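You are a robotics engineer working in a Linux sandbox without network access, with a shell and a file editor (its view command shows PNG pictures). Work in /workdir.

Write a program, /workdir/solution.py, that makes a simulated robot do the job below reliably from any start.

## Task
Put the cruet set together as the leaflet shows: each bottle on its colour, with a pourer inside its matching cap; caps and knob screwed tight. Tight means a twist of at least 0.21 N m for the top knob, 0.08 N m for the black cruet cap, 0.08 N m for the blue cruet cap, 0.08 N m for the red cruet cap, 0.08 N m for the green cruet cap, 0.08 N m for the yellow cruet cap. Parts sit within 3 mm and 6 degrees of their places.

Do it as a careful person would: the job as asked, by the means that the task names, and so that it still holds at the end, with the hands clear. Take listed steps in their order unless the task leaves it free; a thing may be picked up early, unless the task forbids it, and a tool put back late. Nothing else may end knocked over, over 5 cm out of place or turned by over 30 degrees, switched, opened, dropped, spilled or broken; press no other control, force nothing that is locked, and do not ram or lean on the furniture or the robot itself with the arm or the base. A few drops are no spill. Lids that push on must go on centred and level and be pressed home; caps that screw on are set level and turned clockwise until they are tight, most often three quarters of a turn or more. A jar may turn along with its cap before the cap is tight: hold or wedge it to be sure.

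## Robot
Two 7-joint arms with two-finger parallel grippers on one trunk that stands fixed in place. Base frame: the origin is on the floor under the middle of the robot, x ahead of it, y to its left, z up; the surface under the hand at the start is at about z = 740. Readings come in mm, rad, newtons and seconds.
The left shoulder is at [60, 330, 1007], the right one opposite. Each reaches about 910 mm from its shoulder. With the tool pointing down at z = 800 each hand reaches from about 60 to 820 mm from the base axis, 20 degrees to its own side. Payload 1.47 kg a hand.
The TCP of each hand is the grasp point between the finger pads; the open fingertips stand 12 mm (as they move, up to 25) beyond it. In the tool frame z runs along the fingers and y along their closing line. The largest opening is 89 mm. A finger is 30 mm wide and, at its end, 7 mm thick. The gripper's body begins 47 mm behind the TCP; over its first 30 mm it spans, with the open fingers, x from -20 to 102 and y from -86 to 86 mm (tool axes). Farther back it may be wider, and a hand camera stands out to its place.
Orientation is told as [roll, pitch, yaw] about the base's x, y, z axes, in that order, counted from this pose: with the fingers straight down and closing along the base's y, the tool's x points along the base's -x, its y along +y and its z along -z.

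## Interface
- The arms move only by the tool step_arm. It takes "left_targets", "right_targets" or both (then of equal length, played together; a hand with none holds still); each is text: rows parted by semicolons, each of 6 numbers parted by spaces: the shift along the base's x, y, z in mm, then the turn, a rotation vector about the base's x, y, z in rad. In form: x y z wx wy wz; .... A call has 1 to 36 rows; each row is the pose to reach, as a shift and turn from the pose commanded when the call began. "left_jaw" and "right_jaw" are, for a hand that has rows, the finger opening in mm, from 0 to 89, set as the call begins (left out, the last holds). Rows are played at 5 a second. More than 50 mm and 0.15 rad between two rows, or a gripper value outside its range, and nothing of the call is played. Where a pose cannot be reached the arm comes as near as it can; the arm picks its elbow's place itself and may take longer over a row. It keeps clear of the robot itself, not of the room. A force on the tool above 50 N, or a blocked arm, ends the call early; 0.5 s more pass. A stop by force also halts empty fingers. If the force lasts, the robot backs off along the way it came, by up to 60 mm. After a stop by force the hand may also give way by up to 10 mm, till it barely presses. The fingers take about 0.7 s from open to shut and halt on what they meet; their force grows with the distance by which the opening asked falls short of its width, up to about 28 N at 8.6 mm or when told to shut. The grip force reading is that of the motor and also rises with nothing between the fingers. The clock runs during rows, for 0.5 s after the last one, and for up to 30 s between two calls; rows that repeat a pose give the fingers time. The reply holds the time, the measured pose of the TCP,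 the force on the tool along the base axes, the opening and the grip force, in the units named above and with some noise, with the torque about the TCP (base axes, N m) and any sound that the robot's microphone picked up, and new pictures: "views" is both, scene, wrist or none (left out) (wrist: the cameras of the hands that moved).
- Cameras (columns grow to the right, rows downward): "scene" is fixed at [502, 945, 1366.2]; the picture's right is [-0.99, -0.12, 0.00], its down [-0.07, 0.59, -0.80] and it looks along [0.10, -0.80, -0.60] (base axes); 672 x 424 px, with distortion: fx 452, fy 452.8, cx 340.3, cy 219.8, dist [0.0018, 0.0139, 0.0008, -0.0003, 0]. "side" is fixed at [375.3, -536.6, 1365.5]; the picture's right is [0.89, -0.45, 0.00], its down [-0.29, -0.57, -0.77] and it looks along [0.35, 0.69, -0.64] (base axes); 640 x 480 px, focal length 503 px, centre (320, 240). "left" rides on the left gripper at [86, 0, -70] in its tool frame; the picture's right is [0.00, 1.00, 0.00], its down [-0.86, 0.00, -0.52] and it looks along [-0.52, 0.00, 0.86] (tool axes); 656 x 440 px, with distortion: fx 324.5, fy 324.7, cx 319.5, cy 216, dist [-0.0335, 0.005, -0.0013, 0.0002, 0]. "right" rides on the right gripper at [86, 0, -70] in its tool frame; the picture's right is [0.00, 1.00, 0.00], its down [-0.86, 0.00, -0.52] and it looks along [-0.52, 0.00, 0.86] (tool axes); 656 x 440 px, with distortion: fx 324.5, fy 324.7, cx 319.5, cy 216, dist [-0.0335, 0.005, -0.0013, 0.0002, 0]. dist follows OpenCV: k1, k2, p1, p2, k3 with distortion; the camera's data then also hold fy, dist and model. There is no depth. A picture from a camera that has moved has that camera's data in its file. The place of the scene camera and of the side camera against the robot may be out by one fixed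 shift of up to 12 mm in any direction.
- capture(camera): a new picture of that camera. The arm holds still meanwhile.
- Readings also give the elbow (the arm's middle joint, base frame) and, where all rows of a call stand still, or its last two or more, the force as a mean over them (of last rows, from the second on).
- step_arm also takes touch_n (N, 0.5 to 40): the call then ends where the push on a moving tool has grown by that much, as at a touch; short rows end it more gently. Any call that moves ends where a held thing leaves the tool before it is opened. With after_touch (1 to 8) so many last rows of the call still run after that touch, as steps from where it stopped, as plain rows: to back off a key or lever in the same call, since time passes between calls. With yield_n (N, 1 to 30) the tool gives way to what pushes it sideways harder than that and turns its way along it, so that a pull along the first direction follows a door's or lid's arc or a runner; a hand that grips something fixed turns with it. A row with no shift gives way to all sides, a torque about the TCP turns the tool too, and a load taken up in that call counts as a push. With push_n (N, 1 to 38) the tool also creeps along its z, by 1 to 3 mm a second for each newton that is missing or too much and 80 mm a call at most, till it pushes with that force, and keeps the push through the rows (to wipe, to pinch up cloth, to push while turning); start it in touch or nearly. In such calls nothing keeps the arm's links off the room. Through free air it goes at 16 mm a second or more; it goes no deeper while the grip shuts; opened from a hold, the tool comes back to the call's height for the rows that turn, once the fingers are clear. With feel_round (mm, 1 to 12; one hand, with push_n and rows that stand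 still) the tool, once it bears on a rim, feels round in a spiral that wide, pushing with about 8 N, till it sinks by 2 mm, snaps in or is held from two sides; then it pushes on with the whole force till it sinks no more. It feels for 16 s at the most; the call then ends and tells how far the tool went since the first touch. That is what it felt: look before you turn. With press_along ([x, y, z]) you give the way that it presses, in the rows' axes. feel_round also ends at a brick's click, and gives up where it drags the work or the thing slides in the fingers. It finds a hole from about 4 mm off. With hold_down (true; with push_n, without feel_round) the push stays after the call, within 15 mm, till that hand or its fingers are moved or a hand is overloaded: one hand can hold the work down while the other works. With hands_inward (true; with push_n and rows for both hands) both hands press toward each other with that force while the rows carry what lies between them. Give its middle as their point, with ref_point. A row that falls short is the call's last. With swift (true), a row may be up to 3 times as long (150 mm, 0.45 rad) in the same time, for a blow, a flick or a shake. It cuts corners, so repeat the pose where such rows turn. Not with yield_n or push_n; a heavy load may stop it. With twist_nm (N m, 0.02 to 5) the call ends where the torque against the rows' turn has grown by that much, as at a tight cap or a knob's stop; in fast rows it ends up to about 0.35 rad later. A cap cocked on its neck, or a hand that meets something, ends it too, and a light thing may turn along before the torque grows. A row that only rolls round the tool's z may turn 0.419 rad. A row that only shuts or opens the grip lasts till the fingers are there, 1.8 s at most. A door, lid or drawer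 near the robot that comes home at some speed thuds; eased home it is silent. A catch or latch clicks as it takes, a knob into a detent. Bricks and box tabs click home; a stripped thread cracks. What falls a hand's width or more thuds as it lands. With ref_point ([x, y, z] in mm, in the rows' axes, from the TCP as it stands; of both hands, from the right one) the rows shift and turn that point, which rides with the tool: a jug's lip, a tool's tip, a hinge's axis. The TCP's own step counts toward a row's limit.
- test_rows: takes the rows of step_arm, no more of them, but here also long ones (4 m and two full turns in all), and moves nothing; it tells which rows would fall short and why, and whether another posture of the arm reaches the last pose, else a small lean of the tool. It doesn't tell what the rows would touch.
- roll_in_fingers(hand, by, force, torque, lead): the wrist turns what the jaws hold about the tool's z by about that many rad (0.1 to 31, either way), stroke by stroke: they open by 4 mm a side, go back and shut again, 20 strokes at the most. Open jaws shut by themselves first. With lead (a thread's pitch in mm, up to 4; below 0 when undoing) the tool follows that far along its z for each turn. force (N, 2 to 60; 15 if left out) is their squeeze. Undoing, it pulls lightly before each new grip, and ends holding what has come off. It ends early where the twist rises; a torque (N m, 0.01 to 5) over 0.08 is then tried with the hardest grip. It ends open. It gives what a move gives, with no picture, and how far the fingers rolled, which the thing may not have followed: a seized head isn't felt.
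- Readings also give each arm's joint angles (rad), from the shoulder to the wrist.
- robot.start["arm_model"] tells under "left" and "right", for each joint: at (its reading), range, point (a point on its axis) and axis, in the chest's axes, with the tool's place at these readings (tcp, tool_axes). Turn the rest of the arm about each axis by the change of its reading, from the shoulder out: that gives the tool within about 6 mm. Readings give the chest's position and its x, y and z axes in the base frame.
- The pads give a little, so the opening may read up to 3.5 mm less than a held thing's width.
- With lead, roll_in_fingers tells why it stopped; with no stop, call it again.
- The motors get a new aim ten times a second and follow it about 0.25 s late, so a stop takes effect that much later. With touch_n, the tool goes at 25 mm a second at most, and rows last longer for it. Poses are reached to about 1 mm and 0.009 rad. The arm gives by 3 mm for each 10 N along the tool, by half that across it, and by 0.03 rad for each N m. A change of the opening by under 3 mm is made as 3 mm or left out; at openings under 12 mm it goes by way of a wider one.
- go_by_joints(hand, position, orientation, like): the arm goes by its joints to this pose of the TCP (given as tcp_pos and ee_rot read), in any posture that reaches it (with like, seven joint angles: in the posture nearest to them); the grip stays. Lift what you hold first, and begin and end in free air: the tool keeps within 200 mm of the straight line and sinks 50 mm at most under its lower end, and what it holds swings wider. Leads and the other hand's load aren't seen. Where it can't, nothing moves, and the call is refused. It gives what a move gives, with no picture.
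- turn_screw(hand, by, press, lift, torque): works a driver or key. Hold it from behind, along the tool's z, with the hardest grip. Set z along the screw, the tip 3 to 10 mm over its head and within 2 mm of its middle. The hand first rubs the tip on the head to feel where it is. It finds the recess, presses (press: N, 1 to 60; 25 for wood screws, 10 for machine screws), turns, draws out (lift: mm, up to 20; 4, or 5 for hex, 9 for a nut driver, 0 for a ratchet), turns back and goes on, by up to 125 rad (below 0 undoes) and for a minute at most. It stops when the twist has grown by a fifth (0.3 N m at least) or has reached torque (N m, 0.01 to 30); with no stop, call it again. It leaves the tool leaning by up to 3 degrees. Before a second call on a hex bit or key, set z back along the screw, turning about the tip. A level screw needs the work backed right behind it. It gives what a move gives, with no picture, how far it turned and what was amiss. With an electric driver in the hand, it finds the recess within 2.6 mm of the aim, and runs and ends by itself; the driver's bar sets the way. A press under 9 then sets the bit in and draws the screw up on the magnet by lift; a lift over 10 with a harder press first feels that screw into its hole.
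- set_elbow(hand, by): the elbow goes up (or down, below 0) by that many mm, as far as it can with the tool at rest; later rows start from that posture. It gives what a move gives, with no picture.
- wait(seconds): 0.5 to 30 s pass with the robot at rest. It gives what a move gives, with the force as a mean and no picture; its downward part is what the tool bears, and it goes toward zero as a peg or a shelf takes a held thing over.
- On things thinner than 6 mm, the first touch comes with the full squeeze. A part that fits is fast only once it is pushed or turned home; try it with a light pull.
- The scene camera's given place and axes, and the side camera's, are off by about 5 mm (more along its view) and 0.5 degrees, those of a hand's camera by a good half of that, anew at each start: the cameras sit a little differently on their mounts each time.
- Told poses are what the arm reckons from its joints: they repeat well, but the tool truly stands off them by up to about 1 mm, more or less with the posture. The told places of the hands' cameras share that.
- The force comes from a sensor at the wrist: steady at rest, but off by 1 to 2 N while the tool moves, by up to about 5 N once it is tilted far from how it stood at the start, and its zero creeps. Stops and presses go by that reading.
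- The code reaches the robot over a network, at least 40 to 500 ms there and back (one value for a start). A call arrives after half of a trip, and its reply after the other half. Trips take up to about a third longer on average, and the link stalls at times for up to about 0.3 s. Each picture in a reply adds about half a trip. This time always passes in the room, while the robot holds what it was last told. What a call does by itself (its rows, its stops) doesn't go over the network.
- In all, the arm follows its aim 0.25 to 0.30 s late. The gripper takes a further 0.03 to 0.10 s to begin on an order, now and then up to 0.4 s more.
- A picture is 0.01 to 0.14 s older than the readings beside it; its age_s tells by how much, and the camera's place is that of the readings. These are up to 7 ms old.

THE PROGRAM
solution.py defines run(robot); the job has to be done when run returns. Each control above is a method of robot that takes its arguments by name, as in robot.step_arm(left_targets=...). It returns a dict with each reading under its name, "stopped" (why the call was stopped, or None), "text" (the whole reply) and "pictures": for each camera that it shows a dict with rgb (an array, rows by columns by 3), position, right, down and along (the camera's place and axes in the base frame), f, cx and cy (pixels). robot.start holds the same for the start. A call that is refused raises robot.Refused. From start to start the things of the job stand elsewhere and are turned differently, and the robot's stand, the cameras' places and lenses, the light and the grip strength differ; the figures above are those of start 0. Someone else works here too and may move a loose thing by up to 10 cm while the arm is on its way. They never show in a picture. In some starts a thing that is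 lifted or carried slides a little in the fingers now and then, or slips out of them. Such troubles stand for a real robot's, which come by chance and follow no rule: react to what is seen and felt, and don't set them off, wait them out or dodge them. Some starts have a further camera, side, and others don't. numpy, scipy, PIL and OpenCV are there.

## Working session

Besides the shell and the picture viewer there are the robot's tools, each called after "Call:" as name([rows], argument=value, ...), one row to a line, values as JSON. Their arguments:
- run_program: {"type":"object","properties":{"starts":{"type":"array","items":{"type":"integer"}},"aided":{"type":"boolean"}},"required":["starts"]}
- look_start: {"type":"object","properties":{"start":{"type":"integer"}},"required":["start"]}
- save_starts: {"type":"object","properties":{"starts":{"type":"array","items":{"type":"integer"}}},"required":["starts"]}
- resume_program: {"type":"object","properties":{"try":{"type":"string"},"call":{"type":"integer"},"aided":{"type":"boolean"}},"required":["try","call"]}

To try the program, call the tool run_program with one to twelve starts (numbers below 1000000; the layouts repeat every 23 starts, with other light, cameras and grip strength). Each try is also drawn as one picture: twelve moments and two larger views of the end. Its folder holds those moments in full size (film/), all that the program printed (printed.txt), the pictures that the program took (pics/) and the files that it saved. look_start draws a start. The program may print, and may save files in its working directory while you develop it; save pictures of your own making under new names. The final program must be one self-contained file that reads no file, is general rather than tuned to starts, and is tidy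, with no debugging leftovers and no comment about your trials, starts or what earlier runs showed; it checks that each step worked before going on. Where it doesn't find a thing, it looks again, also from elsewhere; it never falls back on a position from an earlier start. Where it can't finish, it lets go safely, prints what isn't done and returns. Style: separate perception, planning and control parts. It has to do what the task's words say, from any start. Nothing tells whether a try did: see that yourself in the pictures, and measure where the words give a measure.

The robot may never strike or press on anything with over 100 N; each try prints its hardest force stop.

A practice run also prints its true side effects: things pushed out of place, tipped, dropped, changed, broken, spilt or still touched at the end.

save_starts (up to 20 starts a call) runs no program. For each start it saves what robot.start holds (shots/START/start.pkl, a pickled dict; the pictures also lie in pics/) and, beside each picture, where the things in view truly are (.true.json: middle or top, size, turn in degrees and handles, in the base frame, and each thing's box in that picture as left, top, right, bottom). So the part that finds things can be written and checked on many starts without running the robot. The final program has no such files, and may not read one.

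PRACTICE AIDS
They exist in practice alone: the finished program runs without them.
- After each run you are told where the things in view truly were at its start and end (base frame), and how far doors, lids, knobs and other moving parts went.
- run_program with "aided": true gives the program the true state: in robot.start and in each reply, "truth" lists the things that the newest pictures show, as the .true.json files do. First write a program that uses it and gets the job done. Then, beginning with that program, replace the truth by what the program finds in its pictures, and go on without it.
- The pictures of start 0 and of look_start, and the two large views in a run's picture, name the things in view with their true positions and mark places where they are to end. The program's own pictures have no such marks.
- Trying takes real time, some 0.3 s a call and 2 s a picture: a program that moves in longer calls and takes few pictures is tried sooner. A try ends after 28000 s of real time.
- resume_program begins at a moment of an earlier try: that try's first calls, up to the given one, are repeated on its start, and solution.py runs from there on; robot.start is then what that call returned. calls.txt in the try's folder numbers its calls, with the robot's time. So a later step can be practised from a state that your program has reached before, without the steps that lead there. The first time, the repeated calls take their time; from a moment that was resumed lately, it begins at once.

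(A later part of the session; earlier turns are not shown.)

```bash
cd /workdir; cat src/00_head* src/10_cat* src/20_views*
```

```text
"""Assembles the cruet set in the order of its leaflet.

The left hand fits every part. The right hand brings far parts within its reach and holds the
work while the knob and the caps are tightened. All things are found with the hand cameras.

Parts of this file: geometry, catalogue, perception, planning, control, the job.
Lengths are in mm, angles in rad, forces in N and torques in N m; places are in the base frame.
"""
from collections import Counter
from contextlib import suppress
from copy import copy
from dataclasses import dataclass, field, replace
from functools import cached_property, lru_cache, partial
from itertools import cycle, islice, product

import cv2
import numpy as np
from scipy import ndimage
from scipy.spatial.transform import Rotation


class Setback(Exception):
    """A step did not work out."""


# --------------------------------------------------------------------------------------------
# Geometry
# --------------------------------------------------------------------------------------------

DEG = np.pi / 180
UP = np.array([0.0, 0.0, 1.0])
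norm = np.linalg.norm


def wrap(angle, period=2 * np.pi):
    """The equivalent angle that is nearest to zero."""
    return (angle + period / 2) % period - period / 2


def unit(vector):
    return vector / (norm(vector) + 1e-12)


def across(vector, direction):
    """The part of a vector that is square to a direction."""
    return vector - direction * (vector @ direction) / (direction @ direction)


def level(heading):
    """The horizontal unit vector with this heading."""
    return np.stack([np.cos(heading), np.sin(heading), np.zeros_like(heading)], -1)


def heading_of(vector):
    return np.arctan2(vector[1], vector[0])


def turned(rotation_vector):
    return Rotation.from_rotvec(rotation_vector).as_matrix()


def tilted(heading, tilt):
    """Axes whose z is tilted from the vertical toward a heading, with y level."""
    return turned(UP * heading) @ turned([0.0, tilt, 0.0])


def at_height(point, z):
    return np.array([point[0], point[1], z], float)


def apart(a, b):
    """Horizontal distance."""
    return np.hypot(a[0] - b[0], a[1] - b[1])


def box_distance(excess):
    """Distance from a box, negative inside, given how far a point exceeds it along each axis."""
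    return norm(np.maximum(excess, 0), axis=-1) + np.minimum(excess.max(-1), 0)


def headings(period, step):
    """Headings that part a period evenly; both are given in degrees."""
    return np.arange(0, period, step) * DEG


def hand_axes(heading, lean=0.0, toward=None):
    """Tool axes: pointing down with the camera on the side of a heading, then leant toward it or toward another."""
    return turned(lean * np.cross(level(heading if toward is None else toward), UP)) @ tilted(heading, 0) * [1, -1, -1]


class Frame:
    """Something with an origin and axes."""

    def to_base(self, points):
        return self.origin + points @ self.axes.T

    def to_own(self, points):
        return (points - self.origin) @ self.axes

    def moved(self, shift=(0, 0, 0), turn=(0, 0, 0), about=None):
        about = self.middle if about is None else about
        rotation = turned(turn)
        return replace(self, origin=about + rotation @ (self.origin - about) + shift, axes=rotation @ self.axes)

    def raised(self, by):
        return replace(self, origin=self.origin + by * UP)

    def turn_to(self, other):
        return Rotation.from_matrix(other.axes @ self.axes.T).as_rotvec()

    def carried(self, before, after):
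        """Where this ends if it rides on a frame that goes from one pose to another."""
        return replace(self, origin=after.to_base(before.to_own(self.origin)), axes=after.axes @ before.axes.T @ self.axes)


@dataclass(eq=False)
class Pose(Frame):
    """A pose of a tool."""
    origin: np.ndarray
    axes: np.ndarray

    @property
    def middle(self):
        return self.origin


# --------------------------------------------------------------------------------------------
# Catalogue: the shapes of the kit and of the gripper
# --------------------------------------------------------------------------------------------

TABLE = 740.0
MAT = TABLE + 10.0
COLOURS = ("blue", "red", "green", "yellow", "black")  # anticlockwise round the stand
SLOT_RADIUS = 58.0
RING_WIDTH = 53.2
SLOT_ANGLE = 72 * DEG
SLOTS = SLOT_RADIUS * level(SLOT_ANGLE * np.arange(5))


class Shape:
    """A part made of parallel tubes; its own z runs from its foot to its top.

    tubes: (x, y, bottom, top, outer radius, inner radius)
    rims:  (x, y, z, radius) of the circles that show as edges
    rests: the tilts at which it can lie on a flat surface
    """

    def __init__(self, name, tubes, rims, middle, rests=(0,), spacing=2.5):
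        self.name, self.middle = name, middle
        self.rests = np.array(rests) * DEG
        self.tubes, self.rims = np.array(tubes, float), np.array(rims, float)
        self.height = self.tubes[:, 3].max()
        self.radius = (norm(self.tubes[:, :2], axis=1) + self.tubes[:, 4]).max()
        self.rim_points, outward = self.circles(self.rims, spacing)
        self.rim_tangents = np.cross(UP, outward)
        self.sections = np.array([(x, y, z, r) for x, y, low, high, r, _ in self.tubes if high - low > 7
                                  for z in np.linspace(low + 2, high - 2, int((high - low) / spacing) + 1)]).reshape(-1, 4)
        hoops = [(x, y, z, r) for x, y, low, high, r, _ in self.tubes
                 for z in np.linspace(low, high, int((high - low) / 9) + 2)]
        self.skin = self.circles(hoops, 5.0)[0]
        self.hulls = [self.circles([(x, y, low, r), (x, y, high, r)], r / 3)[0] for x, y, low, high, r, _ in self.tubes]

    @staticmethod
    def circles(circles, spacing):
        """Points on circles, and the outward direction at each."""
        outward = [level(np.linspace(0, 2 * np.pi, max(10, int(2 * np.pi * c[3] / spacing)), endpoint=False))
                   for c in circles]
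        return np.vstack([np.array(c[:3]) + c[3] * o for c, o in zip(circles, outward)]), np.vstack(outward)

    def hides(self, points, eye, swell):
        """Whether the shape, swollen by that much, lies between each point and the eye (own axes)."""
        x, y, low, high, outer, inner = self.tubes.T
        ray = (eye - points)[..., None]
        px, py, pz = points[..., 0, None] - x, points[..., 1, None] - y, points[..., 2, None]
        dx, dy, dz = ray[..., 0, :], ray[..., 1, :], ray[..., 2, :] + 1e-9
        a, b = np.clip((low - swell - pz) / dz, 0, 1), np.clip((high + swell - pz) / dz, 0, 1)
        first, last = np.minimum(a, b), np.maximum(a, b)
        nearest = np.clip(-(px * dx + py * dy) / (dx * dx + dy * dy + 1e-9), first, last)
        off = [np.hypot(px + t * dx, py + t * dy) for t in (nearest, first, last)]
        return ((last > first) & (off[0] < outer + swell) & (np.maximum(off[1], off[2]) > inner - swell)).any(-1)

    def outline(self, eyes):
        """Edge points, their tangents and whether they show, for each of several eyes (own axes)."""
        eyes = eyes[:, None]
        toward = (eyes - self.sections[:, :3]) * [1, 1, 0]
        bearing = np.arctan2(toward[..., 1], toward[..., 0])
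        spread = np.arccos(np.minimum(1, self.sections[:, 3] / (norm(toward, axis=-1) + 1e-9)))
        sides = [self.sections[:, :3] + self.sections[:, 3:] * level(bearing + s * spread) for s in (-1, 1)]
        points = np.concatenate([np.broadcast_to(self.rim_points, (len(eyes),) + self.rim_points.shape), *sides], 1)
        tangents = np.vstack([self.rim_tangents, np.tile(UP, (2 * len(self.sections), 1))])
        shows = ~self.hides(points, eyes, -0.7)
        shows[:, len(self.rim_points):] &= np.tile(spread > 0.5, 2)
        return points, tangents, shows

    def distance(self, points):
        """How far each point (own axes) is from the shape, negative inside."""
        x, y, low, high, outer, inner = self.tubes.T
        off, z = np.hypot(points[..., :1] - x, points[..., 1:2] - y), points[..., 2:]
        aside = np.maximum(off - outer, np.where(inner > 0, inner - off, -np.inf))
        return box_distance(np.stack([aside, np.maximum(low - z, z - high)], -1)).min(-1)


class Slab:
    """A flat box that lies on its own xy plane; lines: (x, y, x, y) drawn on it."""

    def __init__(self, name, size, lines=()):
        self.name, self.half, self.height, self.middle = name, np.array(size) / 2, size[2], size[2] / 2
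        self.radius = norm(self.half[:2])
        x, y, _ = self.half
        sides = [(-x, -y, x, -y), (x, -y, x, y), (x, y, -x, y), (-x, y, -x, -y)]
        self.skin = self.strokes(sides, 4)[0]
        self.rim_points, self.rim_tangents = self.strokes([*sides, *lines], 9)
        self.hulls = [np.array(list(product((-x, x), (-y, y), (0, self.height))))]

    def strokes(self, lines, spacing):
        ends = np.insert(np.array(lines, float).reshape(-1, 2, 2), 2, self.height, axis=2)
        points = [np.linspace(a, b, int(norm(b - a) / spacing), endpoint=False) for a, b in ends]
        return np.vstack(points), np.vstack([np.tile((b - a) / norm(b - a), (len(p), 1)) for p, (a, b) in zip(points, ends)])

    def hides(self, points, eye, swell):
        start, ray = points - self.middle * UP, eye - points + 1e-9
        a, b = (-self.half - swell - start) / ray, (self.half + swell - start) / ray
        return np.maximum(np.minimum(a, b).max(-1), 0.01) < np.maximum(a, b).min(-1)

    def outline(self, eyes):
        points = np.broadcast_to(self.rim_points, (len(eyes),) + self.rim_points.shape)
        return points, self.rim_tangents, np.ones(points.shape[:2], bool)

    def distance(self, points):
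        return box_distance(abs(points - self.middle * UP) - self.half)


class Wedge(Slab):
    """A leaning board with a solid prop behind it."""

    def __init__(self, name, size, lean, lines):
        super().__init__(name, (*size, size[0] * np.sin(2 * lean) / 2), lines)
        x, y, _ = self.half
        self.lean = lean
        up = np.array([np.sin(lean), 0, np.cos(lean)])
        strips = [np.array(list(product((s, s + x / 12), (-y, y), [self.height]))) for s in np.arange(-12, 12) * x / 12]
        self.hulls = [np.vstack([strip, strip - np.outer((strip - strips[0][0]) @ up, up)]) for strip in strips]


def on_axis(*rows):
    return [(0, 0, *row) for row in rows]


def on_slots(*rows):
    return [(x, y, *row) for x, y, _ in SLOTS for row in rows]


def sleeve_shape(name, length):
    return Shape(name, on_axis((0, length, 8.85, 0)),
                 on_axis((0, 8.85), (length, 8.85), (0, 4.4), (length, 4.4)), length / 2, (0, 90))


STAND = Shape("stand", on_axis((0, 14.7, 92.3, 0), (14.7, 16, 91, 0), (16, 150, 4, 0)) + on_slots((16, 23.2, 28.1, 22.1)),
              on_axis((14.3, 91.9)) + on_slots((16.8, 28), (23, 27.8), (21.3, 22.3), (16.6, 22.3)), 16, spacing=5)
GUARD = Shape("guard", on_axis((0, 20, 11.9, 0)) + on_slots((0, 4.6, 26.6, 23.4)),
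              on_axis((20, 11.7), (20, 4.3)) + on_slots((0, 26.4), (4.5, 26.5), (4.4, 23.5), (1.5, 23.6)), 4, spacing=5)
SHORT_SLEEVE = sleeve_shape("short sleeve", 36)
LONG_SLEEVE = sleeve_shape("long sleeve", 66)
SLEEVES = (SHORT_SLEEVE, LONG_SLEEVE)
KNOB = Shape("knob", on_axis((0, 23.4, 15.9, 0), (23.4, 26, 14.3, 0)),
             on_axis((0.3, 15.7), (23, 16), (26, 14.2), (0, 4.4)), 13, (0, 90, 180))
BOTTLE = Shape("bottle", on_axis((0, 2.3, 19.5, 0), (2.3, 72, 21, 0), (72, 78, 17, 0), (78, 97, 10.9, 0)),
               on_axis((2.7, 20.9), (44.8, 21.1), (68.2, 21.2), (97, 10.9), (96.8, 7.8)), 57, (0, 90), spacing=3)
POURER = Shape("pourer", on_axis((0, 10.6, 6.9, 0), (10.6, 13, 10.5, 0), (13, 26, 5.6, 0)),
               on_axis((0, 6.7), (12.4, 10.4), (26, 5.7), (26, 2.7)), 11.8, (0, 73, 108, 180), spacing=1.8)
CAP = Shape("cap", on_axis((0, 31, 15.5, 0), (31, 33, 14.4, 0)),
            on_axis((0.6, 15.4), (32.4, 14.5), (0, 12.5)), 16.5, (0, 90, 180))
PEG = Shape("peg", on_axis((0, 20, 3.9, 0)), on_axis((0, 3.9), (20, 3.8)), 10)
HOLDER = Shape("holder", on_axis((0, 7.5, 11.3, 8)), on_axis((0, 11), (7.2, 11.3), (7.5, 8)), 4)
KEEP_OUT = Shape("keep-out zone", on_axis((0, 165, 170, 0)), on_axis((0, 170)), 0, spacing=50)
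LEFT_MAT = Slab("left mat", (299, 230, 10))
RIGHT_MAT = Slab("right mat", (299, 289, 10))
FITTINGS = {LEFT_MAT: [(PEG, -104.5, y) for y in (0, 70)], RIGHT_MAT: [(HOLDER, x, -45.3) for x in range(-120, 121, 60)]}
LEAFLET = Wedge("leaflet", (298, 420), 60 * DEG, [(-140.5, -200, -140.5, 200), (-54, -200, -54, 200), (-140, 0, -54, 0)])


@dataclass(eq=False)
class Part(Frame):
    """A shape at a pose; origin is the middle of its foot."""
    shape: Shape
    origin: np.ndarray
    axes: np.ndarray = field(default_factory=lambda: np.eye(3))
    colour: str = ""
    score: float = 0.0

    @property
    def name(self):
        return f"{self.colour} {self.shape.name}".strip()

    @property
    def kind(self):
        return self.shape, self.colour

    @property
    def axis(self):
        return self.axes[:, 2]

    @property
    def tilt(self):
        return np.arccos(np.clip(self.axes[2, 2], -1, 1))

    @property
    def heading(self):
        """That of its axis if it lies, else that of its own x."""
        return heading_of(self.axis if abs(self.axis[2]) < 0.9 else self.axes[:, 0])

    @property
    def middle(self):
        return self.along(self.shape.middle)

    @property
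    def top(self):
        return self.along(self.shape.height)

    def along(self, z):
        return self.origin + z * self.axis

    def skin(self):
        return self.to_base(self.shape.skin)


def resting(shape, place, support, heading=0.0, tilt=0.0, colour=""):
    """The part that rests on a surface with its middle over a place."""
    axes = tilted(heading, tilt)
    drop = max((shape.middle - z) * np.cos(tilt) + tube[4] * np.sin(tilt) for tube in shape.tubes for z in tube[2:4])
    return Part(shape, at_height(place, support + drop) - shape.middle * axes[:, 2], axes, colour)


def upmost(part):
    """The same part; a sleeve, which is alike at both ends, with its upper end as its top."""
    return part.moved(turn=np.pi * part.axes[:, 1]) if part.shape in SLEEVES and part.axis[2] < -0.5 else part


# The parts at their seats on the stand, in the leaflet's order.
KIT = (Part(SHORT_SLEEVE, 16 * UP), Part(GUARD, 52 * UP), Part(LONG_SLEEVE, 72 * UP), Part(KNOB, 138 * UP),
       *(Part(BOTTLE, slot + 16 * UP, colour=colour) for slot, colour in zip(SLOTS, COLOURS)),
       *(Part(POURER, slot + 102.4 * UP) for slot in SLOTS),
       *(Part(CAP, slot + 100.5 * UP, colour=colour) for slot, colour in zip(SLOTS, COLOURS)))
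BENEATH = dict(zip(KIT[9:], KIT[4:]))
# Heights above its seat at which a part begins to enter, is safely inside, and is let go of.
WAY_IN = {SHORT_SLEEVE: (134, 128, 48), GUARD: (98, 92, 25), LONG_SLEEVE: (78, 4, 0), KNOB: (12, 9.5, 7),
          BOTTLE: (41, 20, 0), POURER: (10.6, 8.5, 0), CAP: (27, 10, 5.5)}
# The pitch of each thread, the torque that counts as tight and the torque aimed at.
< truncated lines 349-356 >
...art in parts if part.shape is not GUARD]
    return Shape("stand", np.vstack([STAND.tubes, *tubes]), np.vstack([STAND.rims, *rims]), STAND.middle, spacing=4)


def fingertip(opening):
    """How far the fingertips stand beyond the TCP."""
    return np.interp(opening, [20, 31, 42, 60, 75, 89], [25, 24.4, 23.3, 20.5, 16.8, 12])


def finger_boxes(opening):
    """The fingers and their links as boxes (x, x, y, y, z, z) in tool axes."""
    half, tip = opening / 2, fingertip(opening)
    one = [(-15, 15, half, half + 7, tip - 10, tip),
           (-15, 15, half, half + 12.5, tip - 38, tip - 10),
           (-15, 15, half + 1, half + 18, tip - 48, tip - 38),
           (-15, 15, half + 1, half + 28, tip - 56, tip - 48),
           (-15, 15, 0, half + 40, tip - 64, tip - 56),
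           (-15, 15, 0, max(half + 50, 62), tip - 95, tip - 64)]
    return np.array(one + [(a, b, -d, -c, e, f) for a, b, c, d, e, f in one])


# The rest of the hand: palm, body, plug, camera and wrist.
HAND_BOXES = np.array([(-22, 37, -50, 50, -70, -47), (-38, 38, -50, 50, -150, -70), (-56, -30, -18, 18, -118, -80),
                       (37, 106, -24, 24, -105, -62), (-42, 42, -42, 42, -290, -150)], float)

# Where the fingers take a part that stands or lies: height on its axis and width there.
STANDING_GRIP = {SHORT_SLEEVE: (30, 17.7), LONG_SLEEVE: (54, 17.7), GUARD: (17, 24), KNOB: (16, 31.9),
                 BOTTLE: (92, 22), POURER: (23, 11.2), CAP: (28, 31), STAND: (132, 8)}
LYING_GRIP = {SHORT_SLEEVE: (21, 17.7), LONG_SLEEVE: (38, 17.7), KNOB: (16, 31.9),
              BOTTLE: (55, 42), POURER: (11.8, 21), CAP: (20, 31)}


# --------------------------------------------------------------------------------------------
# Perception: pictures, and fitting shapes to their edges
# --------------------------------------------------------------------------------------------

def sample(image, pixels):
    """The image's values at these pixels, zero outside it."""
    flat = pixels.reshape(-1, 2).astype(np.float32)
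    rows = np.pad(flat, ((0, -len(flat) % 1024), (0, 0))).reshape(-1, 1024, 2)
    values = cv2.remap(image, rows, None, cv2.INTER_LINEAR) if len(flat) else np.zeros((0, 0) + image.shape[2:])
    return values.reshape((-1,) + image.shape[2:])[:len(flat)].reshape(pixels.shape[:-1] + image.shape[2:])


def grown(mask, pixels):
    return cv2.dilate(mask, cv2.getStructuringElement(cv2.MORPH_ELLIPSE, (2 * pixels + 1,) * 2))


def ramp(values, zero, one):
    return np.clip((values - zero) / (one - zero), 0, 1)


def gradients(image):
    """The colour gradient's square, times the cosine and sine of twice its angle, and alone."""
    tone = np.log(image + 0.15)
    grey = tone.mean(2, keepdims=True)
    tone = grey + 1.5 * cv2.GaussianBlur(tone - grey, (0, 0), 0.8)
    gx, gy = (cv2.Sobel(tone, -1, *order, scale=0.125) for order in ((1, 0), (0, 1)))
    xx, yy, xy = (a @ np.full(3, 1 / 3, np.float32) for a in (gx * gx, gy * gy, gx * gy))
    return xx - yy, 2 * xy, xx + yy


def grain_of(image, noise):
    """Edge direction at each pixel as cosine and sine of twice its angle, fading where it is flat."""
    cosine, sine, square = gradients(image)
    return np.dstack([cosine, sine]) / (square + 0.015 ** 2 + 4 * noise)[..., None]


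# Hue and its tolerance in degrees, and the saturations between which each paint lies.
PAINTS = {"red": (0, 16, 0.38, 2), "yellow": (51, 11, 0.45, 2), "green": (128, 38, 0.25, 2), "blue": (224, 18, 0.48, 2),
          "wood": (30, 12, 0.22, 0.82), "mat": (210, 35, 0.13, 0.5)}


def paint(colours, name, sheen=0.0):
    """How much each colour looks like a paint, from 0 to 1, if a sheen may fade it; the table's colour is (1, 1, 1)."""
    hue, saturation, value = cv2.cvtColor(colours.reshape(1, -1, 3), cv2.COLOR_RGB2HSV).reshape(colours.shape).T
    if name == "black":
        like = ramp(value, 0.6, 0.42) * ramp(saturation * value, 0.1, 0.06) * (value > 0)
    else:
        middle, tolerance, least, most = PAINTS[name]
        least *= 1 - sheen
        like = (ramp(abs(wrap(hue - middle, 360)), tolerance + 3, tolerance - 3)
                * ramp(saturation, least - 0.05, least + 0.05) * ramp(saturation, most + 0.05, most - 0.05))
    return like.T


def screened(points, eye, parts):
    """Whether any of the parts lies between each point and an eye."""
    hidden = np.zeros(points.shape[:-1], bool)
    for part in parts:
        hidden |= part.shape.hides(part.to_own(points), part.to_own(eye), 1.0)
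    return hidden


class Camera:
    """What has been learnt about a hand camera: how it sits on its mount and how it renders the table."""

    def __init__(self):
        self.shift, self.turn = np.zeros(3), np.zeros(3)  # tool axes; the turn is about the fingertips
        self.tint = np.full(3, 128.0)


class View:
    """A picture of a hand camera, with the pose of the tool that carried it."""
    PIVOT = np.array([10.0, 0.0, 15.0])

    def __init__(self, picture, tcp, tool_axes, opening, camera):
        self.picture, self.tcp, self.tool_axes, self.opening, self.camera = picture, tcp, tool_axes, opening, camera
        self.focal = np.array([picture["f"], picture.get("fy", picture["f"])])
        self.centre = np.array([picture["cx"], picture["cy"]])
        self.distortion = np.array(picture.get("dist", np.zeros(5)), float)
        self.image = cv2.GaussianBlur((picture["rgb"] / camera.tint).astype(np.float32), (0, 0), 0.8)
        self.align()

    def align(self):
        """Sets the camera's pose from the told one and the mount's correction, and masks the fingers."""
        pivot = self.tcp + self.tool_axes @ self.PIVOT
        rotation = turned(self.tool_axes @ self.camera.turn)
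        self.eye = pivot + rotation @ (self.picture["position"] - pivot) + self.tool_axes @ self.camera.shift
        self.axes = rotation @ np.array([self.picture[key] for key in ("right", "down", "along")]).T
        hidden = np.zeros(self.image.shape[:2], np.uint8)
        for box in finger_boxes(self.opening):
            if box[5] > -30:
                corners = np.array(list(product(*box.reshape(3, 2))))
                pixels = self.project(self.tcp + corners @ self.tool_axes.T)
                cv2.fillConvexPoly(hidden, cv2.convexHull(pixels.astype(np.int32)), 1)
        hidden[:1], hidden[-20:], hidden[:, :1], hidden[:, -1:] = 1, 1, 1, 1
        self.clear = 1 - grown(hidden, 4).astype(np.float32)

    def project(self, points):
        local = (points - self.eye) @ self.axes
        depth = np.maximum(local[..., 2], 1.0)
        x, y = np.clip(local[..., 0] / depth, -2, 2), np.clip(local[..., 1] / depth, -2, 2)
        k1, k2, p1, p2, k3 = self.distortion
        rr = x * x + y * y
        radial = 1 + rr * (k1 + rr * (k2 + rr * k3))
        bent = [x * radial + 2 * p1 * x * y + p2 * (rr + 2 * x * x), y * radial + p1 * (rr + 2 * y * y) + 2 * p2 * x * y]
        return np.stack(bent, -1) * self.focal + self.centre

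    def sees(self, points, screens=()):
        """Whether points lie in the picture, behind neither the fingers nor any of these parts."""
        return (sample(self.clear, self.project(points)) > 0.9) & ~screened(points, self.eye, screens)

    def colours(self, points):
        return sample(self.image, self.project(points))

    def normals(self, points, tangents):
        """Pixels of edge points, the edges' unit normals in the picture, and how little they are foreshortened."""
        pixels = self.project(points)
        along = self.project(points + 0.5 * tangents) - pixels
        length = norm(along, axis=-1, keepdims=True) + 1e-9
        full = 0.5 * self.focal[0] / np.maximum((points - self.eye) @ self.axes[:, 2], 1)
        return pixels, along[..., ::-1] * [1, -1] / length, np.minimum(length[..., 0] / full, 1)

    @cached_property
    def grain(self):
        return grain_of(self.image, self.noise) * self.clear[..., None]

    @cached_property
    def noise(self):
        return np.median(gradients(self.image[:240])[2][::3, ::3])

    def covered(self, parts, margin=0):
        """The pixels that these parts cover."""
        mask = np.zeros(self.clear.shape, np.uint8)
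        for part in parts:
            for hull in part.shape.hulls:
                cv2.fillConvexPoly(mask, cv2.convexHull(np.rint(self.project(part.to_base(hull))).astype(np.int32)), 1)
        return grown(mask, margin)

    def without(self, parts, mats=()):
        """This view less what these parts cover and less the mats' edges."""
        rest = copy(self)
        rest.clear = self.clear * (1 - self.covered(parts, 3))
        cover = self.covered(mats)
        rest.grain = self.grain * (rest.clear * (1 - grown(cover, 3) * grown(1 - cover, 3)))[..., None]
        return rest

    def agreement(self, pixels, normals):
        """From 1, where the picture has an edge with this normal, to -1 where its edge runs across."""
        grain = sample(self.grain, pixels)
        nx, ny = normals[..., 0], normals[..., 1]
        return grain[..., 0] * (nx * nx - ny * ny) + grain[..., 1] * 2 * nx * ny

    def edge_offsets(self, points, tangents, span):
        """For edge points: pixels to the picture's nearest edge, its weight, and pixels per mm of shift."""
        pixels, normals, fullness = self.normals(points, tangents)
        steps = np.arange(-span - 1, span + 1.1, 0.5)
        line = pixels[:, None] + steps[:, None] * normals[:, None]
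        aside = normals[:, None, ::-1] * [1, -1]
        profile = sum(sample(self.image, line + k * aside) for k in (-1.2, 0, 1.2)) / 3
        slope = norm(profile[:, 2:] - profile[:, :-2], axis=2) / (profile.mean((1, 2))[:, None] + 0.15)
        before, here, after, steps = slope[:, :-2], slope[:, 1:-1], slope[:, 2:], steps[2:-2]
        merit = np.sqrt(here) * (here >= before) * (here > after) * np.exp(-(steps / span) ** 2)
        pick = np.arange(len(points)), merit.argmax(1)
        fine = 0.25 * (after - before)[pick] / np.maximum((2 * here - before - after)[pick], 1e-6)
        weight = (merit[pick] > 0) * fullness * here[pick] ** 2 / (here[pick] ** 2 + 0.06 ** 2)
        rate = np.stack([((self.project(points + e) - pixels) * normals).sum(1) for e in 0.1 * np.eye(3)], 1) / 0.1
        return steps[pick[1]] + np.clip(fine, -0.5, 0.5), weight, rate


def screens_for(view, place, reach, parts):
    """Those of the parts that may hide something within reach of a place."""
    ray = view.eye - place
    near = []
    for part in parts:
        centre = part.along(part.shape.height / 2)
        share = np.clip((centre - place) @ ray / (ray @ ray), 0, 1)
        if norm(place + share * ray - centre) < reach + np.hypot(part.shape.radius, part.shape.height / 2):
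            near.append(part)
    return near


def visible_edges(part, view, others=()):
    points, tangents, shows = part.shape.outline(part.to_own(view.eye)[None])
    points, tangents = part.to_base(points[0][shows[0]]), tangents[shows[0]] @ part.axes.T
    seen = view.sees(points, screens_for(view, part.middle, part.shape.radius + part.shape.height / 2, others))
    return points[seen], tangents[seen]


def edge_score(part, views, others=()):
    """How well the pictures bear out the part's edges, from about 0 to 1."""
    total = weight = 0.0
    for view in views:
        pixels, normals, fullness = view.normals(*visible_edges(part, view, others))
        total += fullness @ view.agreement(pixels, normals)
        weight += fullness.sum()
    return total / (weight + 10)


def robust_solve(rates, offsets, weights, slack, so_far, scale):
    """The step that explains edge offsets, ignoring strays; slack is how far each unknown may go in all."""
    slack = np.maximum(slack, 1e-7)
    step = np.zeros(len(slack))
    for _ in range(4):
        w = 0.5 * weights / (1 + ((offsets - rates @ step) / scale) ** 2) ** 2
        step = np.linalg.solve((rates.T * w) @ rates + np.diag(slack ** -2.0),
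                               rates.T @ (w * offsets) - so_far / slack ** 2)
    return step


def refine(part, views, slack, others=(), spans=(4, 3, 2, 2), axes=np.eye(3)):
    """Moves a part onto its edges; slack is its freedom to shift along and turn about each of the axes."""
    so_far = np.zeros(6)
    for span in spans:
        rows = []
        for view in views:
            points, tangents = visible_edges(part, view, others)
            if len(points):
                offsets, weights, rate = view.edge_offsets(points, tangents, span)
                rows.append(np.column_stack([offsets, weights, rate @ axes, np.cross(points - part.middle, rate) @ axes]))
        if not rows:
            break
        rows = np.vstack(rows)
        step = robust_solve(rows[:, 2:], rows[:, 0], rows[:, 1], np.array(slack, float), so_far, 0.7 * span)
        so_far += step
        part = part.moved(axes @ step[:3], axes @ step[3:])
    return replace(part, score=edge_score(part, views, others))


def search(guesses, views, reach, pitch, others=()):
    """Slides each of several poses of one shape over a level grid; returns each at its best place."""
    line = np.arange(-reach, reach + 1e-6, pitch)
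    shifts = np.array([(x, y) for x in line for y in line if np.hypot(x, y) <= reach + pitch / 2], np.float32)
    shape = guesses[0].shape
    batch = max(1, 100000 // (len(shape.rim_points) * (len(shifts) + 8 * len(shape.hulls))))
    scores = np.vstack([shift_scores(guesses[i:i + batch], views, shifts, others) for i in range(0, len(guesses), batch)])
    return [replace(guess.moved((*shifts[s.argmax()], 0)), score=s.max()) for guess, s in zip(guesses, scores)]


def shift_scores(guesses, views, shifts, others):
    """The edge score of each of several poses of one shape at each of several level shifts."""
    shape = guesses[0].shape
    origins, axes = np.array([guess.origin for guess in guesses]), np.array([guess.axes for guess in guesses])
    total, weight = np.zeros((len(guesses), len(shifts))), np.zeros(len(guesses))
    for view in views:
        points, tangents, shows = shape.outline(np.einsum("hi,hij->hj", view.eye - origins, axes))
        which, index = np.nonzero(shows)
        points = origins[which] + np.einsum("nij,nj->ni", axes[which], points[shows])
        tangents = np.einsum("nij,nj->ni", axes[which], tangents[index])
        seen = ~screened(points, view.eye, screens_for(view, guesses[0].middle, shape.radius + shape.height / 2, others))
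        which, points, tangents = which[seen], points[seen], tangents[seen]
        pixels, normals, fullness = (a.astype(np.float32) for a in view.normals(points, tangents))
        rate = np.stack([view.project(points + e) - pixels for e in np.eye(3)[:2]], 1).astype(np.float32)
        votes = view.agreement(pixels[:, None] + shifts @ rate, normals[:, None])
        share = ((which == np.arange(len(guesses))[:, None]) * fullness).astype(np.float32)
        total += share @ votes
        weight += share.sum(1)
    return total / (weight[:, None] + 10)
```

```bash
cd /workdir; sed -n 218,234p src/10_catalogue.py; cat src/25_mount* src/30_find* 
```

```text
BENEATH = dict(zip(KIT[9:], KIT[4:]))
# Heights above its seat at which a part begins to enter, is safely inside, and is let go of.
WAY_IN = {SHORT_SLEEVE: (134, 128, 48), GUARD: (98, 92, 25), LONG_SLEEVE: (78, 4, 0), KNOB: (12, 9.5, 7),
          BOTTLE: (41, 20, 0), POURER: (10.6, 8.5, 0), CAP: (27, 10, 5.5)}
# The pitch of each thread, the torque that counts as tight and the torque aimed at.
THREADS = {KNOB: (1.25, 0.21, 0.31), CAP: (2.7, 0.08, 0.135)}


@lru_cache(maxsize=None)
def stand_with(parts):
    """The shape of the stand with these parts of the kit on it, less the edges of the guard, which may be turned."""
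    tubes = [part.shape.tubes + np.pad(part.origin[[0, 1, 2, 2]], (0, 2)) for part in parts]
    rims = [part.shape.rims + np.pad(part.origin, (0, 1)) for part in parts if part.shape is not GUARD]
    return Shape("stand", np.vstack([STAND.tubes, *tubes]), np.vstack([STAND.rims, *rims]), STAND.middle, spacing=4)


def fingertip(opening):
# --------------------------------------------------------------------------------------------
# Perception: how a camera sits on its mount
# --------------------------------------------------------------------------------------------

# Edges of one finger as the camera sees them: from, to and a direction out of the finger (tool axes, y from the pad).
SHUT_FINGER = [((15, 6.1, 7), (15, 6.1, 21), (0, 1, 0)), ((15, 2, 22.8), (15, 5, 22.8), (0, 0, 1)),
               ((15, 11.8, -15), (15, 11.8, 3), (0, 1, 0)), ((15, 7.5, 4.4), (15, 10.5, 4.4), (0, 0, 1))]
OPEN_FINGER = [((15, 7.4, -4), (15, 7.4, 9), (0, 1, 0)), ((15, 2.5, 10.7), (15, 6.5, 10.7), (0, 0, 1)),
               ((-12, 0, 10.7), (10, 0, 10.7), (0, 0, 1)), ((-14.5, 0, -12), (-14.5, 0, 8), (-1, 0, 0))]


def finger_edges(view):
    """Points on the fingers' outline, its tangents and outward directions."""
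    edges = np.array(SHUT_FINGER if view.opening < 40 else OPEN_FINGER, float)
    edges[:, :2, 1] += view.opening / 2
    edges = np.vstack([edges, edges * [1, -1, 1]]) @ view.tool_axes.T
    start, end, outward = np.repeat(edges, 8, 0).transpose(1, 0, 2)
    share = np.tile(np.linspace(0, 1, 8), len(edges))[:, None]
    return view.tcp + start + share * (end - start), (end - start) / norm(end - start, axis=1)[:, None], outward


def find_fingers(camera, views):
    """Shifts the camera to where the dark fingers stand out best against what lies behind them."""
    shifts = np.array(list(product(np.arange(-13.0, 14), repeat=3)))
    contrast = 0
    for view in views:
        points, _, outward = (a[1::3] for a in finger_edges(view))
        tone = np.log(view.image.mean(2) + 0.2)
        for point, out in zip(points, outward):
            inner, outer = (sample(tone, view.project(point + side * out - shifts @ view.tool_axes.T)) for side in (-1.2, 1.2))
            contrast += outer - inner
    camera.shift = camera.shift + shifts[contrast.argmax()]


def calibrate(finger_views, views=(), things=(), others=()):
    """Corrects the cameras' mounts till the fingers fit and all views agree on the things; returns these."""
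    cameras, things = list(dict.fromkeys(view.camera for view in finger_views)), list(things)
    slack = np.array([(4, 4, 4, 0.006, 0.006, 0.006)] * len(cameras) + [(3, 3, 0, 0, 0, 0.05)] * len(things))
    sightings = [(view, None) for view in finger_views] + list(product(views, range(len(things))))
    for span in (5, 4, 3, 2, 2):
        rows = []
        for view, i in sightings:
            view.align()
            points, tangents = finger_edges(view)[:2] if i is None else visible_edges(things[i], view, others)
            offsets, weights, rate = view.edge_offsets(points, tangents, span)
            lever = points - view.tcp - view.tool_axes @ view.PIVOT
            rates = np.zeros((len(points), *slack.shape))
            rates[:, cameras.index(view.camera)] = -np.hstack([rate @ view.tool_axes, np.cross(lever, rate) @ view.tool_axes])
            if i is not None:
                rates[:, len(cameras) + i] = np.hstack([rate, np.cross(points - things[i].middle, rate)])
            rows.append(np.column_stack([offsets, weights * (1 if i is None else 0.2), rates.reshape(-1, slack.size)]))
        rows = np.vstack(rows)
        so_far = np.array([(*camera.shift, *camera.turn) for camera in cameras] + [np.zeros(6)] * len(things))
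        steps = robust_solve(rows[:, 2:], rows[:, 0], rows[:, 1], slack.ravel(), so_far.ravel(), 0.7 * span).reshape(-1, 2, 3)
        for camera, (shift, turn) in zip(cameras, steps):
            camera.shift, camera.turn = camera.shift + shift, camera.turn + turn
        things = [thing.moved(*step) for thing, step in zip(things, steps[len(cameras):])]
    for view in [*finger_views, *views]:
        view.align()
    return things


def table_tint(view):
    """How the camera renders the bare strip of table in front of the robot."""
    strip = np.array(list(product(range(330, 420, 5), range(-200, 500, 5), [TABLE])))
    return np.percentile(view.colours(strip[view.sees(strip)]), 65, axis=0) * view.camera.tint


# --------------------------------------------------------------------------------------------
# Perception: finding things anywhere on the table
# --------------------------------------------------------------------------------------------

SLIDE = (4, 4, 0, 0, 0, 0)  # freedoms for refine()
SLIDE_AND_TURN = (4, 4, 0, 0, 0, 0.1)
LOOSE = (4, 4, 0.5, 0.02, 0.02, 0.2)


class Chart:
    """A level grid on which several views are laid over each other."""

    def __init__(self, views, pitch, area=((320, 900), (-400, 760))):
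        self.views, self.pitch = views, pitch
        self.grid = np.dstack(np.meshgrid(*(np.arange(a, b, pitch) for a, b in area), indexing="ij"))

    def blend(self, z, layer):
        """The mean, over the views, of layer(view, its picture laid flat at this height)."""
        points = np.insert(self.grid, 2, z, axis=2)
        total, count = 0, 0.3
        for view in self.views:
            pixels = view.project(points).astype(np.float32)
            seen = cv2.remap(view.clear, pixels, None, cv2.INTER_LINEAR)[..., None]
            flat = cv2.remap(view.image, pixels, None, cv2.INTER_LINEAR, borderMode=cv2.BORDER_REPLICATE)
            total, count = total + seen * np.atleast_3d(layer(view, flat)), count + seen
        return np.squeeze(total / count)

    def painted(self, z, name):
        return self.blend(z, lambda view, flat: paint(flat, name))

    def polar(self, reach):
        line = self.pitch * np.arange(-int(reach / self.pitch) - 2, int(reach / self.pitch) + 3)
        return np.hypot(line[:, None], line), np.arctan2(line[:, None], line)

    def mean_round(self, values, inner, outer):
        """The mean of the values over a ring round each cell."""
        off, _ = self.polar(outer)
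        ring = (off >= inner) & (off <= outer)
        return cv2.filter2D(values, -1, ring / ring.sum(), borderType=cv2.BORDER_CONSTANT)

    def circles(self, z, *radii):
        """How well each cell fits as the middle of level circles at this height."""
        grain = self.blend(z, lambda view, flat: grain_of(flat, view.noise))
        off, angle = self.polar(max(radii))
        ring = sum(ramp(abs(off - radius), self.pitch, 0) for radius in radii)
        return sum(cv2.filter2D(grain[..., i], -1, wave(2 * angle) * ring / ring.sum(), borderType=cv2.BORDER_CONSTANT)
                   for i, wave in enumerate((np.cos, np.sin)))

    def peaks(self, values, least, count, spacing=14):
        """The places of the highest local maxima."""
        found = (values > least) & (values >= ndimage.maximum_filter(values, 2 * int(spacing / self.pitch) + 1))
        return self.grid[found][np.argsort(-values[found])[:count]]


def best(parts, count=1):
    return sorted(parts, key=lambda part: -part.score)[:count]


def find_mats(views):
    """The two mats, left one first."""
    chart = Chart(views, 4.0)
    like = chart.painted(MAT, "mat") - 0.4
    mats = []
    for shape in (RIGHT_MAT, LEFT_MAT):
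        side = chart.grid[..., 1] > mats[0].origin[1] + 250 if mats else abs(chart.grid[..., 1] + 50) < 210
        fit = cv2.blur(like, tuple(np.rint(2 * shape.half[1::-1] / chart.pitch).astype(int)), borderType=cv2.BORDER_CONSTANT)
        for place in chart.peaks(fit * side, 0.05, 1):
            guesses = [Part(shape, at_height(place, TABLE), tilted(h, 0)) for h in np.arange(-12, 12.1, 1.0) * DEG]
            mats.append(refine(best(search(guesses, views, 20, 2))[0], views, SLIDE_AND_TURN))
    return mats[::-1]


def fittings_of(mats):
    return [Part(shape, mat.to_base(np.array([x, y, mat.shape.height])))
            for mat in mats for shape, x, y in FITTINGS[mat.shape]]


def find_leaflet(views, mats):
    """The leaflet leans behind the gap between the mats."""
    foot = np.mean([mat.origin for mat in mats], 0) + [178, 25, 5]
    guesses = []
    for heading, aside in product(np.arange(-5, 5.1, 0.5) * DEG, (-60, -20, 20, 60)):
        axes = tilted(heading, -LEAFLET.lean)
        guesses.append(Part(LEAFLET, foot + [0, aside, 0] + axes @ [LEAFLET.half[0], 0, -LEAFLET.height], axes))
    return refine(best(search(guesses, views, 30, 2))[0], views, SLIDE_AND_TURN)


def supports(place, reach, mats):
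    """The heights on which something within reach of a place may rest."""
    inside = max((-(abs(mat.to_own(at_height(place, 0)))[:2] - mat.shape.half[:2]).max() for mat in mats), default=-np.inf)
    return [MAT] * int(inside > -reach) + [TABLE] * int(inside < reach)


def paint_share(points, name, views, others=()):
    """The share of these points that shows in a paint."""
    colours = [view.colours(points[view.sees(points, others)]) for view in views]
    return paint(np.vstack([*colours, np.zeros((2, 3))]).astype(np.float32), name).mean()


def slot_colour_fit(stand, views):
    """How well the colours round the stand's slots agree with its heading."""
    ring = 25 * level(headings(360, 12)) + 22 * UP
    return np.mean([paint_share(stand.to_base(slot + ring), colour, views) for slot, colour in zip(SLOTS, COLOURS)])


def find_stand(views, shape=STAND):
    """The stand, bare or as the shape that it has with parts on it."""
    chart = Chart(views, 1.5)
    wood = chart.painted(TABLE + 15, "wood")
    disc = chart.mean_round(wood, 0, 92) - chart.mean_round(wood, 98, 115)
    places = chart.peaks(np.maximum(disc, 0) * chart.circles(TABLE + 14.3, 92), 0.01, 3)
    found = [best(search([Part(shape, at_height(place, TABLE), tilted(h, 0)) for h in headings(72, 2)], views, 4, 1))[0]
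             for place in places]
    for stand in best(found):
        stand = refine(stand, views, SLIDE_AND_TURN)
        turns = [stand.moved(turn=UP * k * SLOT_ANGLE) for k in range(5)]
        return refine(max(turns, key=lambda s: slot_colour_fit(s, views) + edge_score(s, views)), views, SLIDE_AND_TURN)
    return None


def band_share(bottle, colour, views, others=()):
    """The share of a bottle's band that shows in a colour."""
    outward = level(headings(360, 15)) @ bottle.axes.T
    colours = [np.zeros((3, 3))]
    for view in views:
        ray = view.eye - bottle.middle
        facing = outward[outward @ ray > 21 + 0.25 * norm(ray)]
        points = np.vstack([bottle.along(z) + 21 * facing for z in (49, 57, 64)])
        colours.append(view.colours(points[view.sees(points, screens_for(view, bottle.middle, 25, others))]))
    return paint(np.vstack(colours).astype(np.float32), colour, 0.45).mean()


def paint_fit(part, name, views):
    """The shares of a part's silhouette and of its surroundings that show in a paint."""
    sums = np.zeros((2, 2))
    for view in views:
        inside = view.covered([part])
        for i, region in enumerate((inside, grown(inside, 7) - grown(inside, 2))):
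            colours = view.image[region * view.clear > 0]
            sums[i] += (paint(colours, name).sum(), len(colours)) if len(colours) else (0, 0)
    return sums[:, 0] / (sums[:, 1] + 100)


def mouth_fit(cap, views):
    """Above zero if the cap's open end shows dark inside its rim and its closed end does not."""
    outward = level(headings(360, 15)) @ cap.axes.T
    total, weight = 0.0, 0.2
    for view, (end, sign) in product(views, ((cap.origin, 1), (cap.top, -1))):
        facing = sign * cap.axis @ (end - view.eye) / norm(end - view.eye) - 0.15
        if facing > 0 and view.sees(end + 13 * outward).mean() > 0.7:
            inside, rim = (np.median(view.colours(end + radius * outward).mean(1)) + 0.03 for radius in (8, 13.5))
            total, weight = total + facing * sign * np.clip(np.log(rim / inside) - 0.12, -0.15, 0.15), weight + facing
    return total / weight


def paint_of(shape, colour):
    return colour or {KNOB: "black", SHORT_SLEEVE: "wood", LONG_SLEEVE: "wood"}.get(shape)


def likeness(part, views, others=()):
    """How well edges and paint together bear out a part."""
    fit = 1.0
    if part.shape is BOTTLE:
        fit = min(1.0, 2 * band_share(part, part.colour, views, others))
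    elif part.shape is POURER:
        fit = 1 - paint_fit(part, "mat", views)[0]
    elif paint_of(*part.kind):
        fill, spill = paint_fit(part, paint_of(*part.kind), views)
        fit = (fill - spill) * (0.9 + 1.5 * mouth_fit(part, views) if part.shape is CAP else 1)
    in_sight = ramp(max((view.sees(part.skin()).mean() for view in views), default=0), 0.3, 0.75)
    return edge_score(part, views, others) * np.sqrt(max(fit, 0)) * in_sight * (0.85 if part.tilt > 150 * DEG else 1)


def fits_near(kind, place, reach, views, others, mats, pitch=1.5):
    """The best few poses of a part that rests near a place."""
    shape, colour = kind
    views = [view for view in views if view.sees(at_height(place, MAT + 10) + 20 * level(headings(360, 90))).any()]
    found = []
    for tilt, support in product(shape.rests, supports(place, reach + 8, mats)):
        turns = headings(360, pitch * min(13.3, 333 / shape.height)) if np.sin(tilt) > 0.1 else [0.0]
        found += best(search([resting(shape, place, support, h, tilt, colour) for h in turns], views, reach, pitch, others), 2)
    return [refine(part, views, LOOSE, others, (3, 2, 2)) for part in best(found, 4)]


def speckle(view, flat):
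    """How far each cell stands out from the usual colour round it, as steel does."""
    colours = np.clip(160 * cv2.blur(flat, (2, 2)), 0, 255).astype(np.uint8)
    excess = (colours - cv2.medianBlur(colours, 25).astype(np.float32)) / 160
    grey, blue = excess.mean(2), cv2.blur(excess[..., 2] - excess[..., 0], (3, 3))
    return np.minimum(np.maximum(grey, -0.4 * grey) + np.maximum(blue, 0), 0.25) * (1 - paint(flat, "mat"))


def work_area(mats):
    """The part of the table that is searched for parts."""
    left, right = (mat.origin for mat in mats)
    return (max(300, right[0] - 340), right[0] + 290), (right[1] - 305, left[1] + 330)


def overlap(a, b):
    depth = -min(a.shape.distance(a.to_own(b.skin())).min(), b.shape.distance(b.to_own(a.middle)))
    return depth > 4 or norm(a.middle - b.middle) < 12


class Finder:
    """Finds loose parts in a set of views, the big ones first; known is what else stands there."""

    def __init__(self, views, known, mats, area):
        self.views, self.known, self.mats, self.area = views, list(known), mats, area
        self.rest = views

    def find(self, wanted):
        """wanted lists the kinds of the parts, each as often as it occurs."""
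        wanted, found = list(wanted), []
        for stage, shapes, least in ((self.guards, {GUARD}, 0.3), (self.upright_bottles, {BOTTLE}, 0.35),
                                     (self.painted_parts, {BOTTLE, CAP, KNOB, SHORT_SLEEVE, LONG_SLEEVE}, 0.28),
                                     (self.pourers, {POURER}, 0.15)):
            kinds = [kind for kind in dict.fromkeys(wanted) if kind[0] in shapes]
            if not kinds:
                continue
            self.rest = [view.without(self.known, self.mats) for view in self.views]
            judges = (self.views, self.known) if shapes == {BOTTLE} else (self.rest, ())
            candidates = [replace(part, score=likeness(part, *judges)) for part in stage(kinds)]
            for part in best(candidates, None):
                if part.score > least and part.kind in wanted and not any(overlap(part, other) for other in self.known):
                    wanted.remove(part.kind)
                    found.append(part)
                    self.known.append(part)
        return found

    def guards(self, kinds):
        chart, found = Chart(self.rest, 1.5, self.area), []
        rings = np.maximum(chart.circles(MAT + 3, 23.5, 26.5), chart.circles(TABLE + 4, 23.5, 26.5))
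        for place in chart.peaks(chart.mean_round(np.maximum(rings, 0) ** 3, 55, 61), 0, 3):
            guesses = [resting(GUARD, place, z, h) for z in supports(place, 60, self.mats) for h in headings(72, 2)]
            found += best(search(guesses, self.rest, 6, 1.5))
        return [refine(guard, self.rest, (4, 4, 3, 0.05, 0.05, 0.1), (), (5, 4, 3, 2, 2)) for guard in best(found)]

    def upright_bottles(self, kinds):
        chart = Chart(self.views, 1.5, self.area)
        found = [refine(resting(BOTTLE, place, support), self.views, LOOSE, self.known, (3, 2, 2)) for support in (TABLE, MAT)
                 for place in chart.peaks(chart.circles(support + BOTTLE.height, 7.8, 11), 0.15, 8)]
        return [replace(bottle, colour=colour) for bottle in found for _, colour in kinds]

    def painted_parts(self, kinds):
        chart, found = Chart(self.rest, 2.0, self.area), []
        for name in dict.fromkeys(paint_of(*kind) for kind in kinds):
            height, size = (4, 10) if name == "wood" else (11, 16)
            blobs = chart.painted(MAT + height, name)
            places = chart.peaks(chart.mean_round(blobs, 0, size) - chart.mean_round(blobs, 36, 42), 0.2, 4)
            for place, kind in product(places, [kind for kind in kinds if paint_of(*kind) == name]):
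                found += fits_near(kind, place, 22 if kind[0] is LONG_SLEEVE else 12, self.views, self.known, self.mats)
        return found

    def pourers(self, kinds):
        chart = Chart(self.rest, 1.5, self.area)
        specks = np.maximum(chart.blend(MAT + 3, speckle), chart.blend(MAT + 13, speckle))
        places = chart.peaks(chart.mean_round(specks, 0, 11) - chart.mean_round(specks, 22, 28), 0.005, 20)
        return [part for place in places for part in fits_near(kinds[0], place, 12, self.views, self.known, self.mats)]
```

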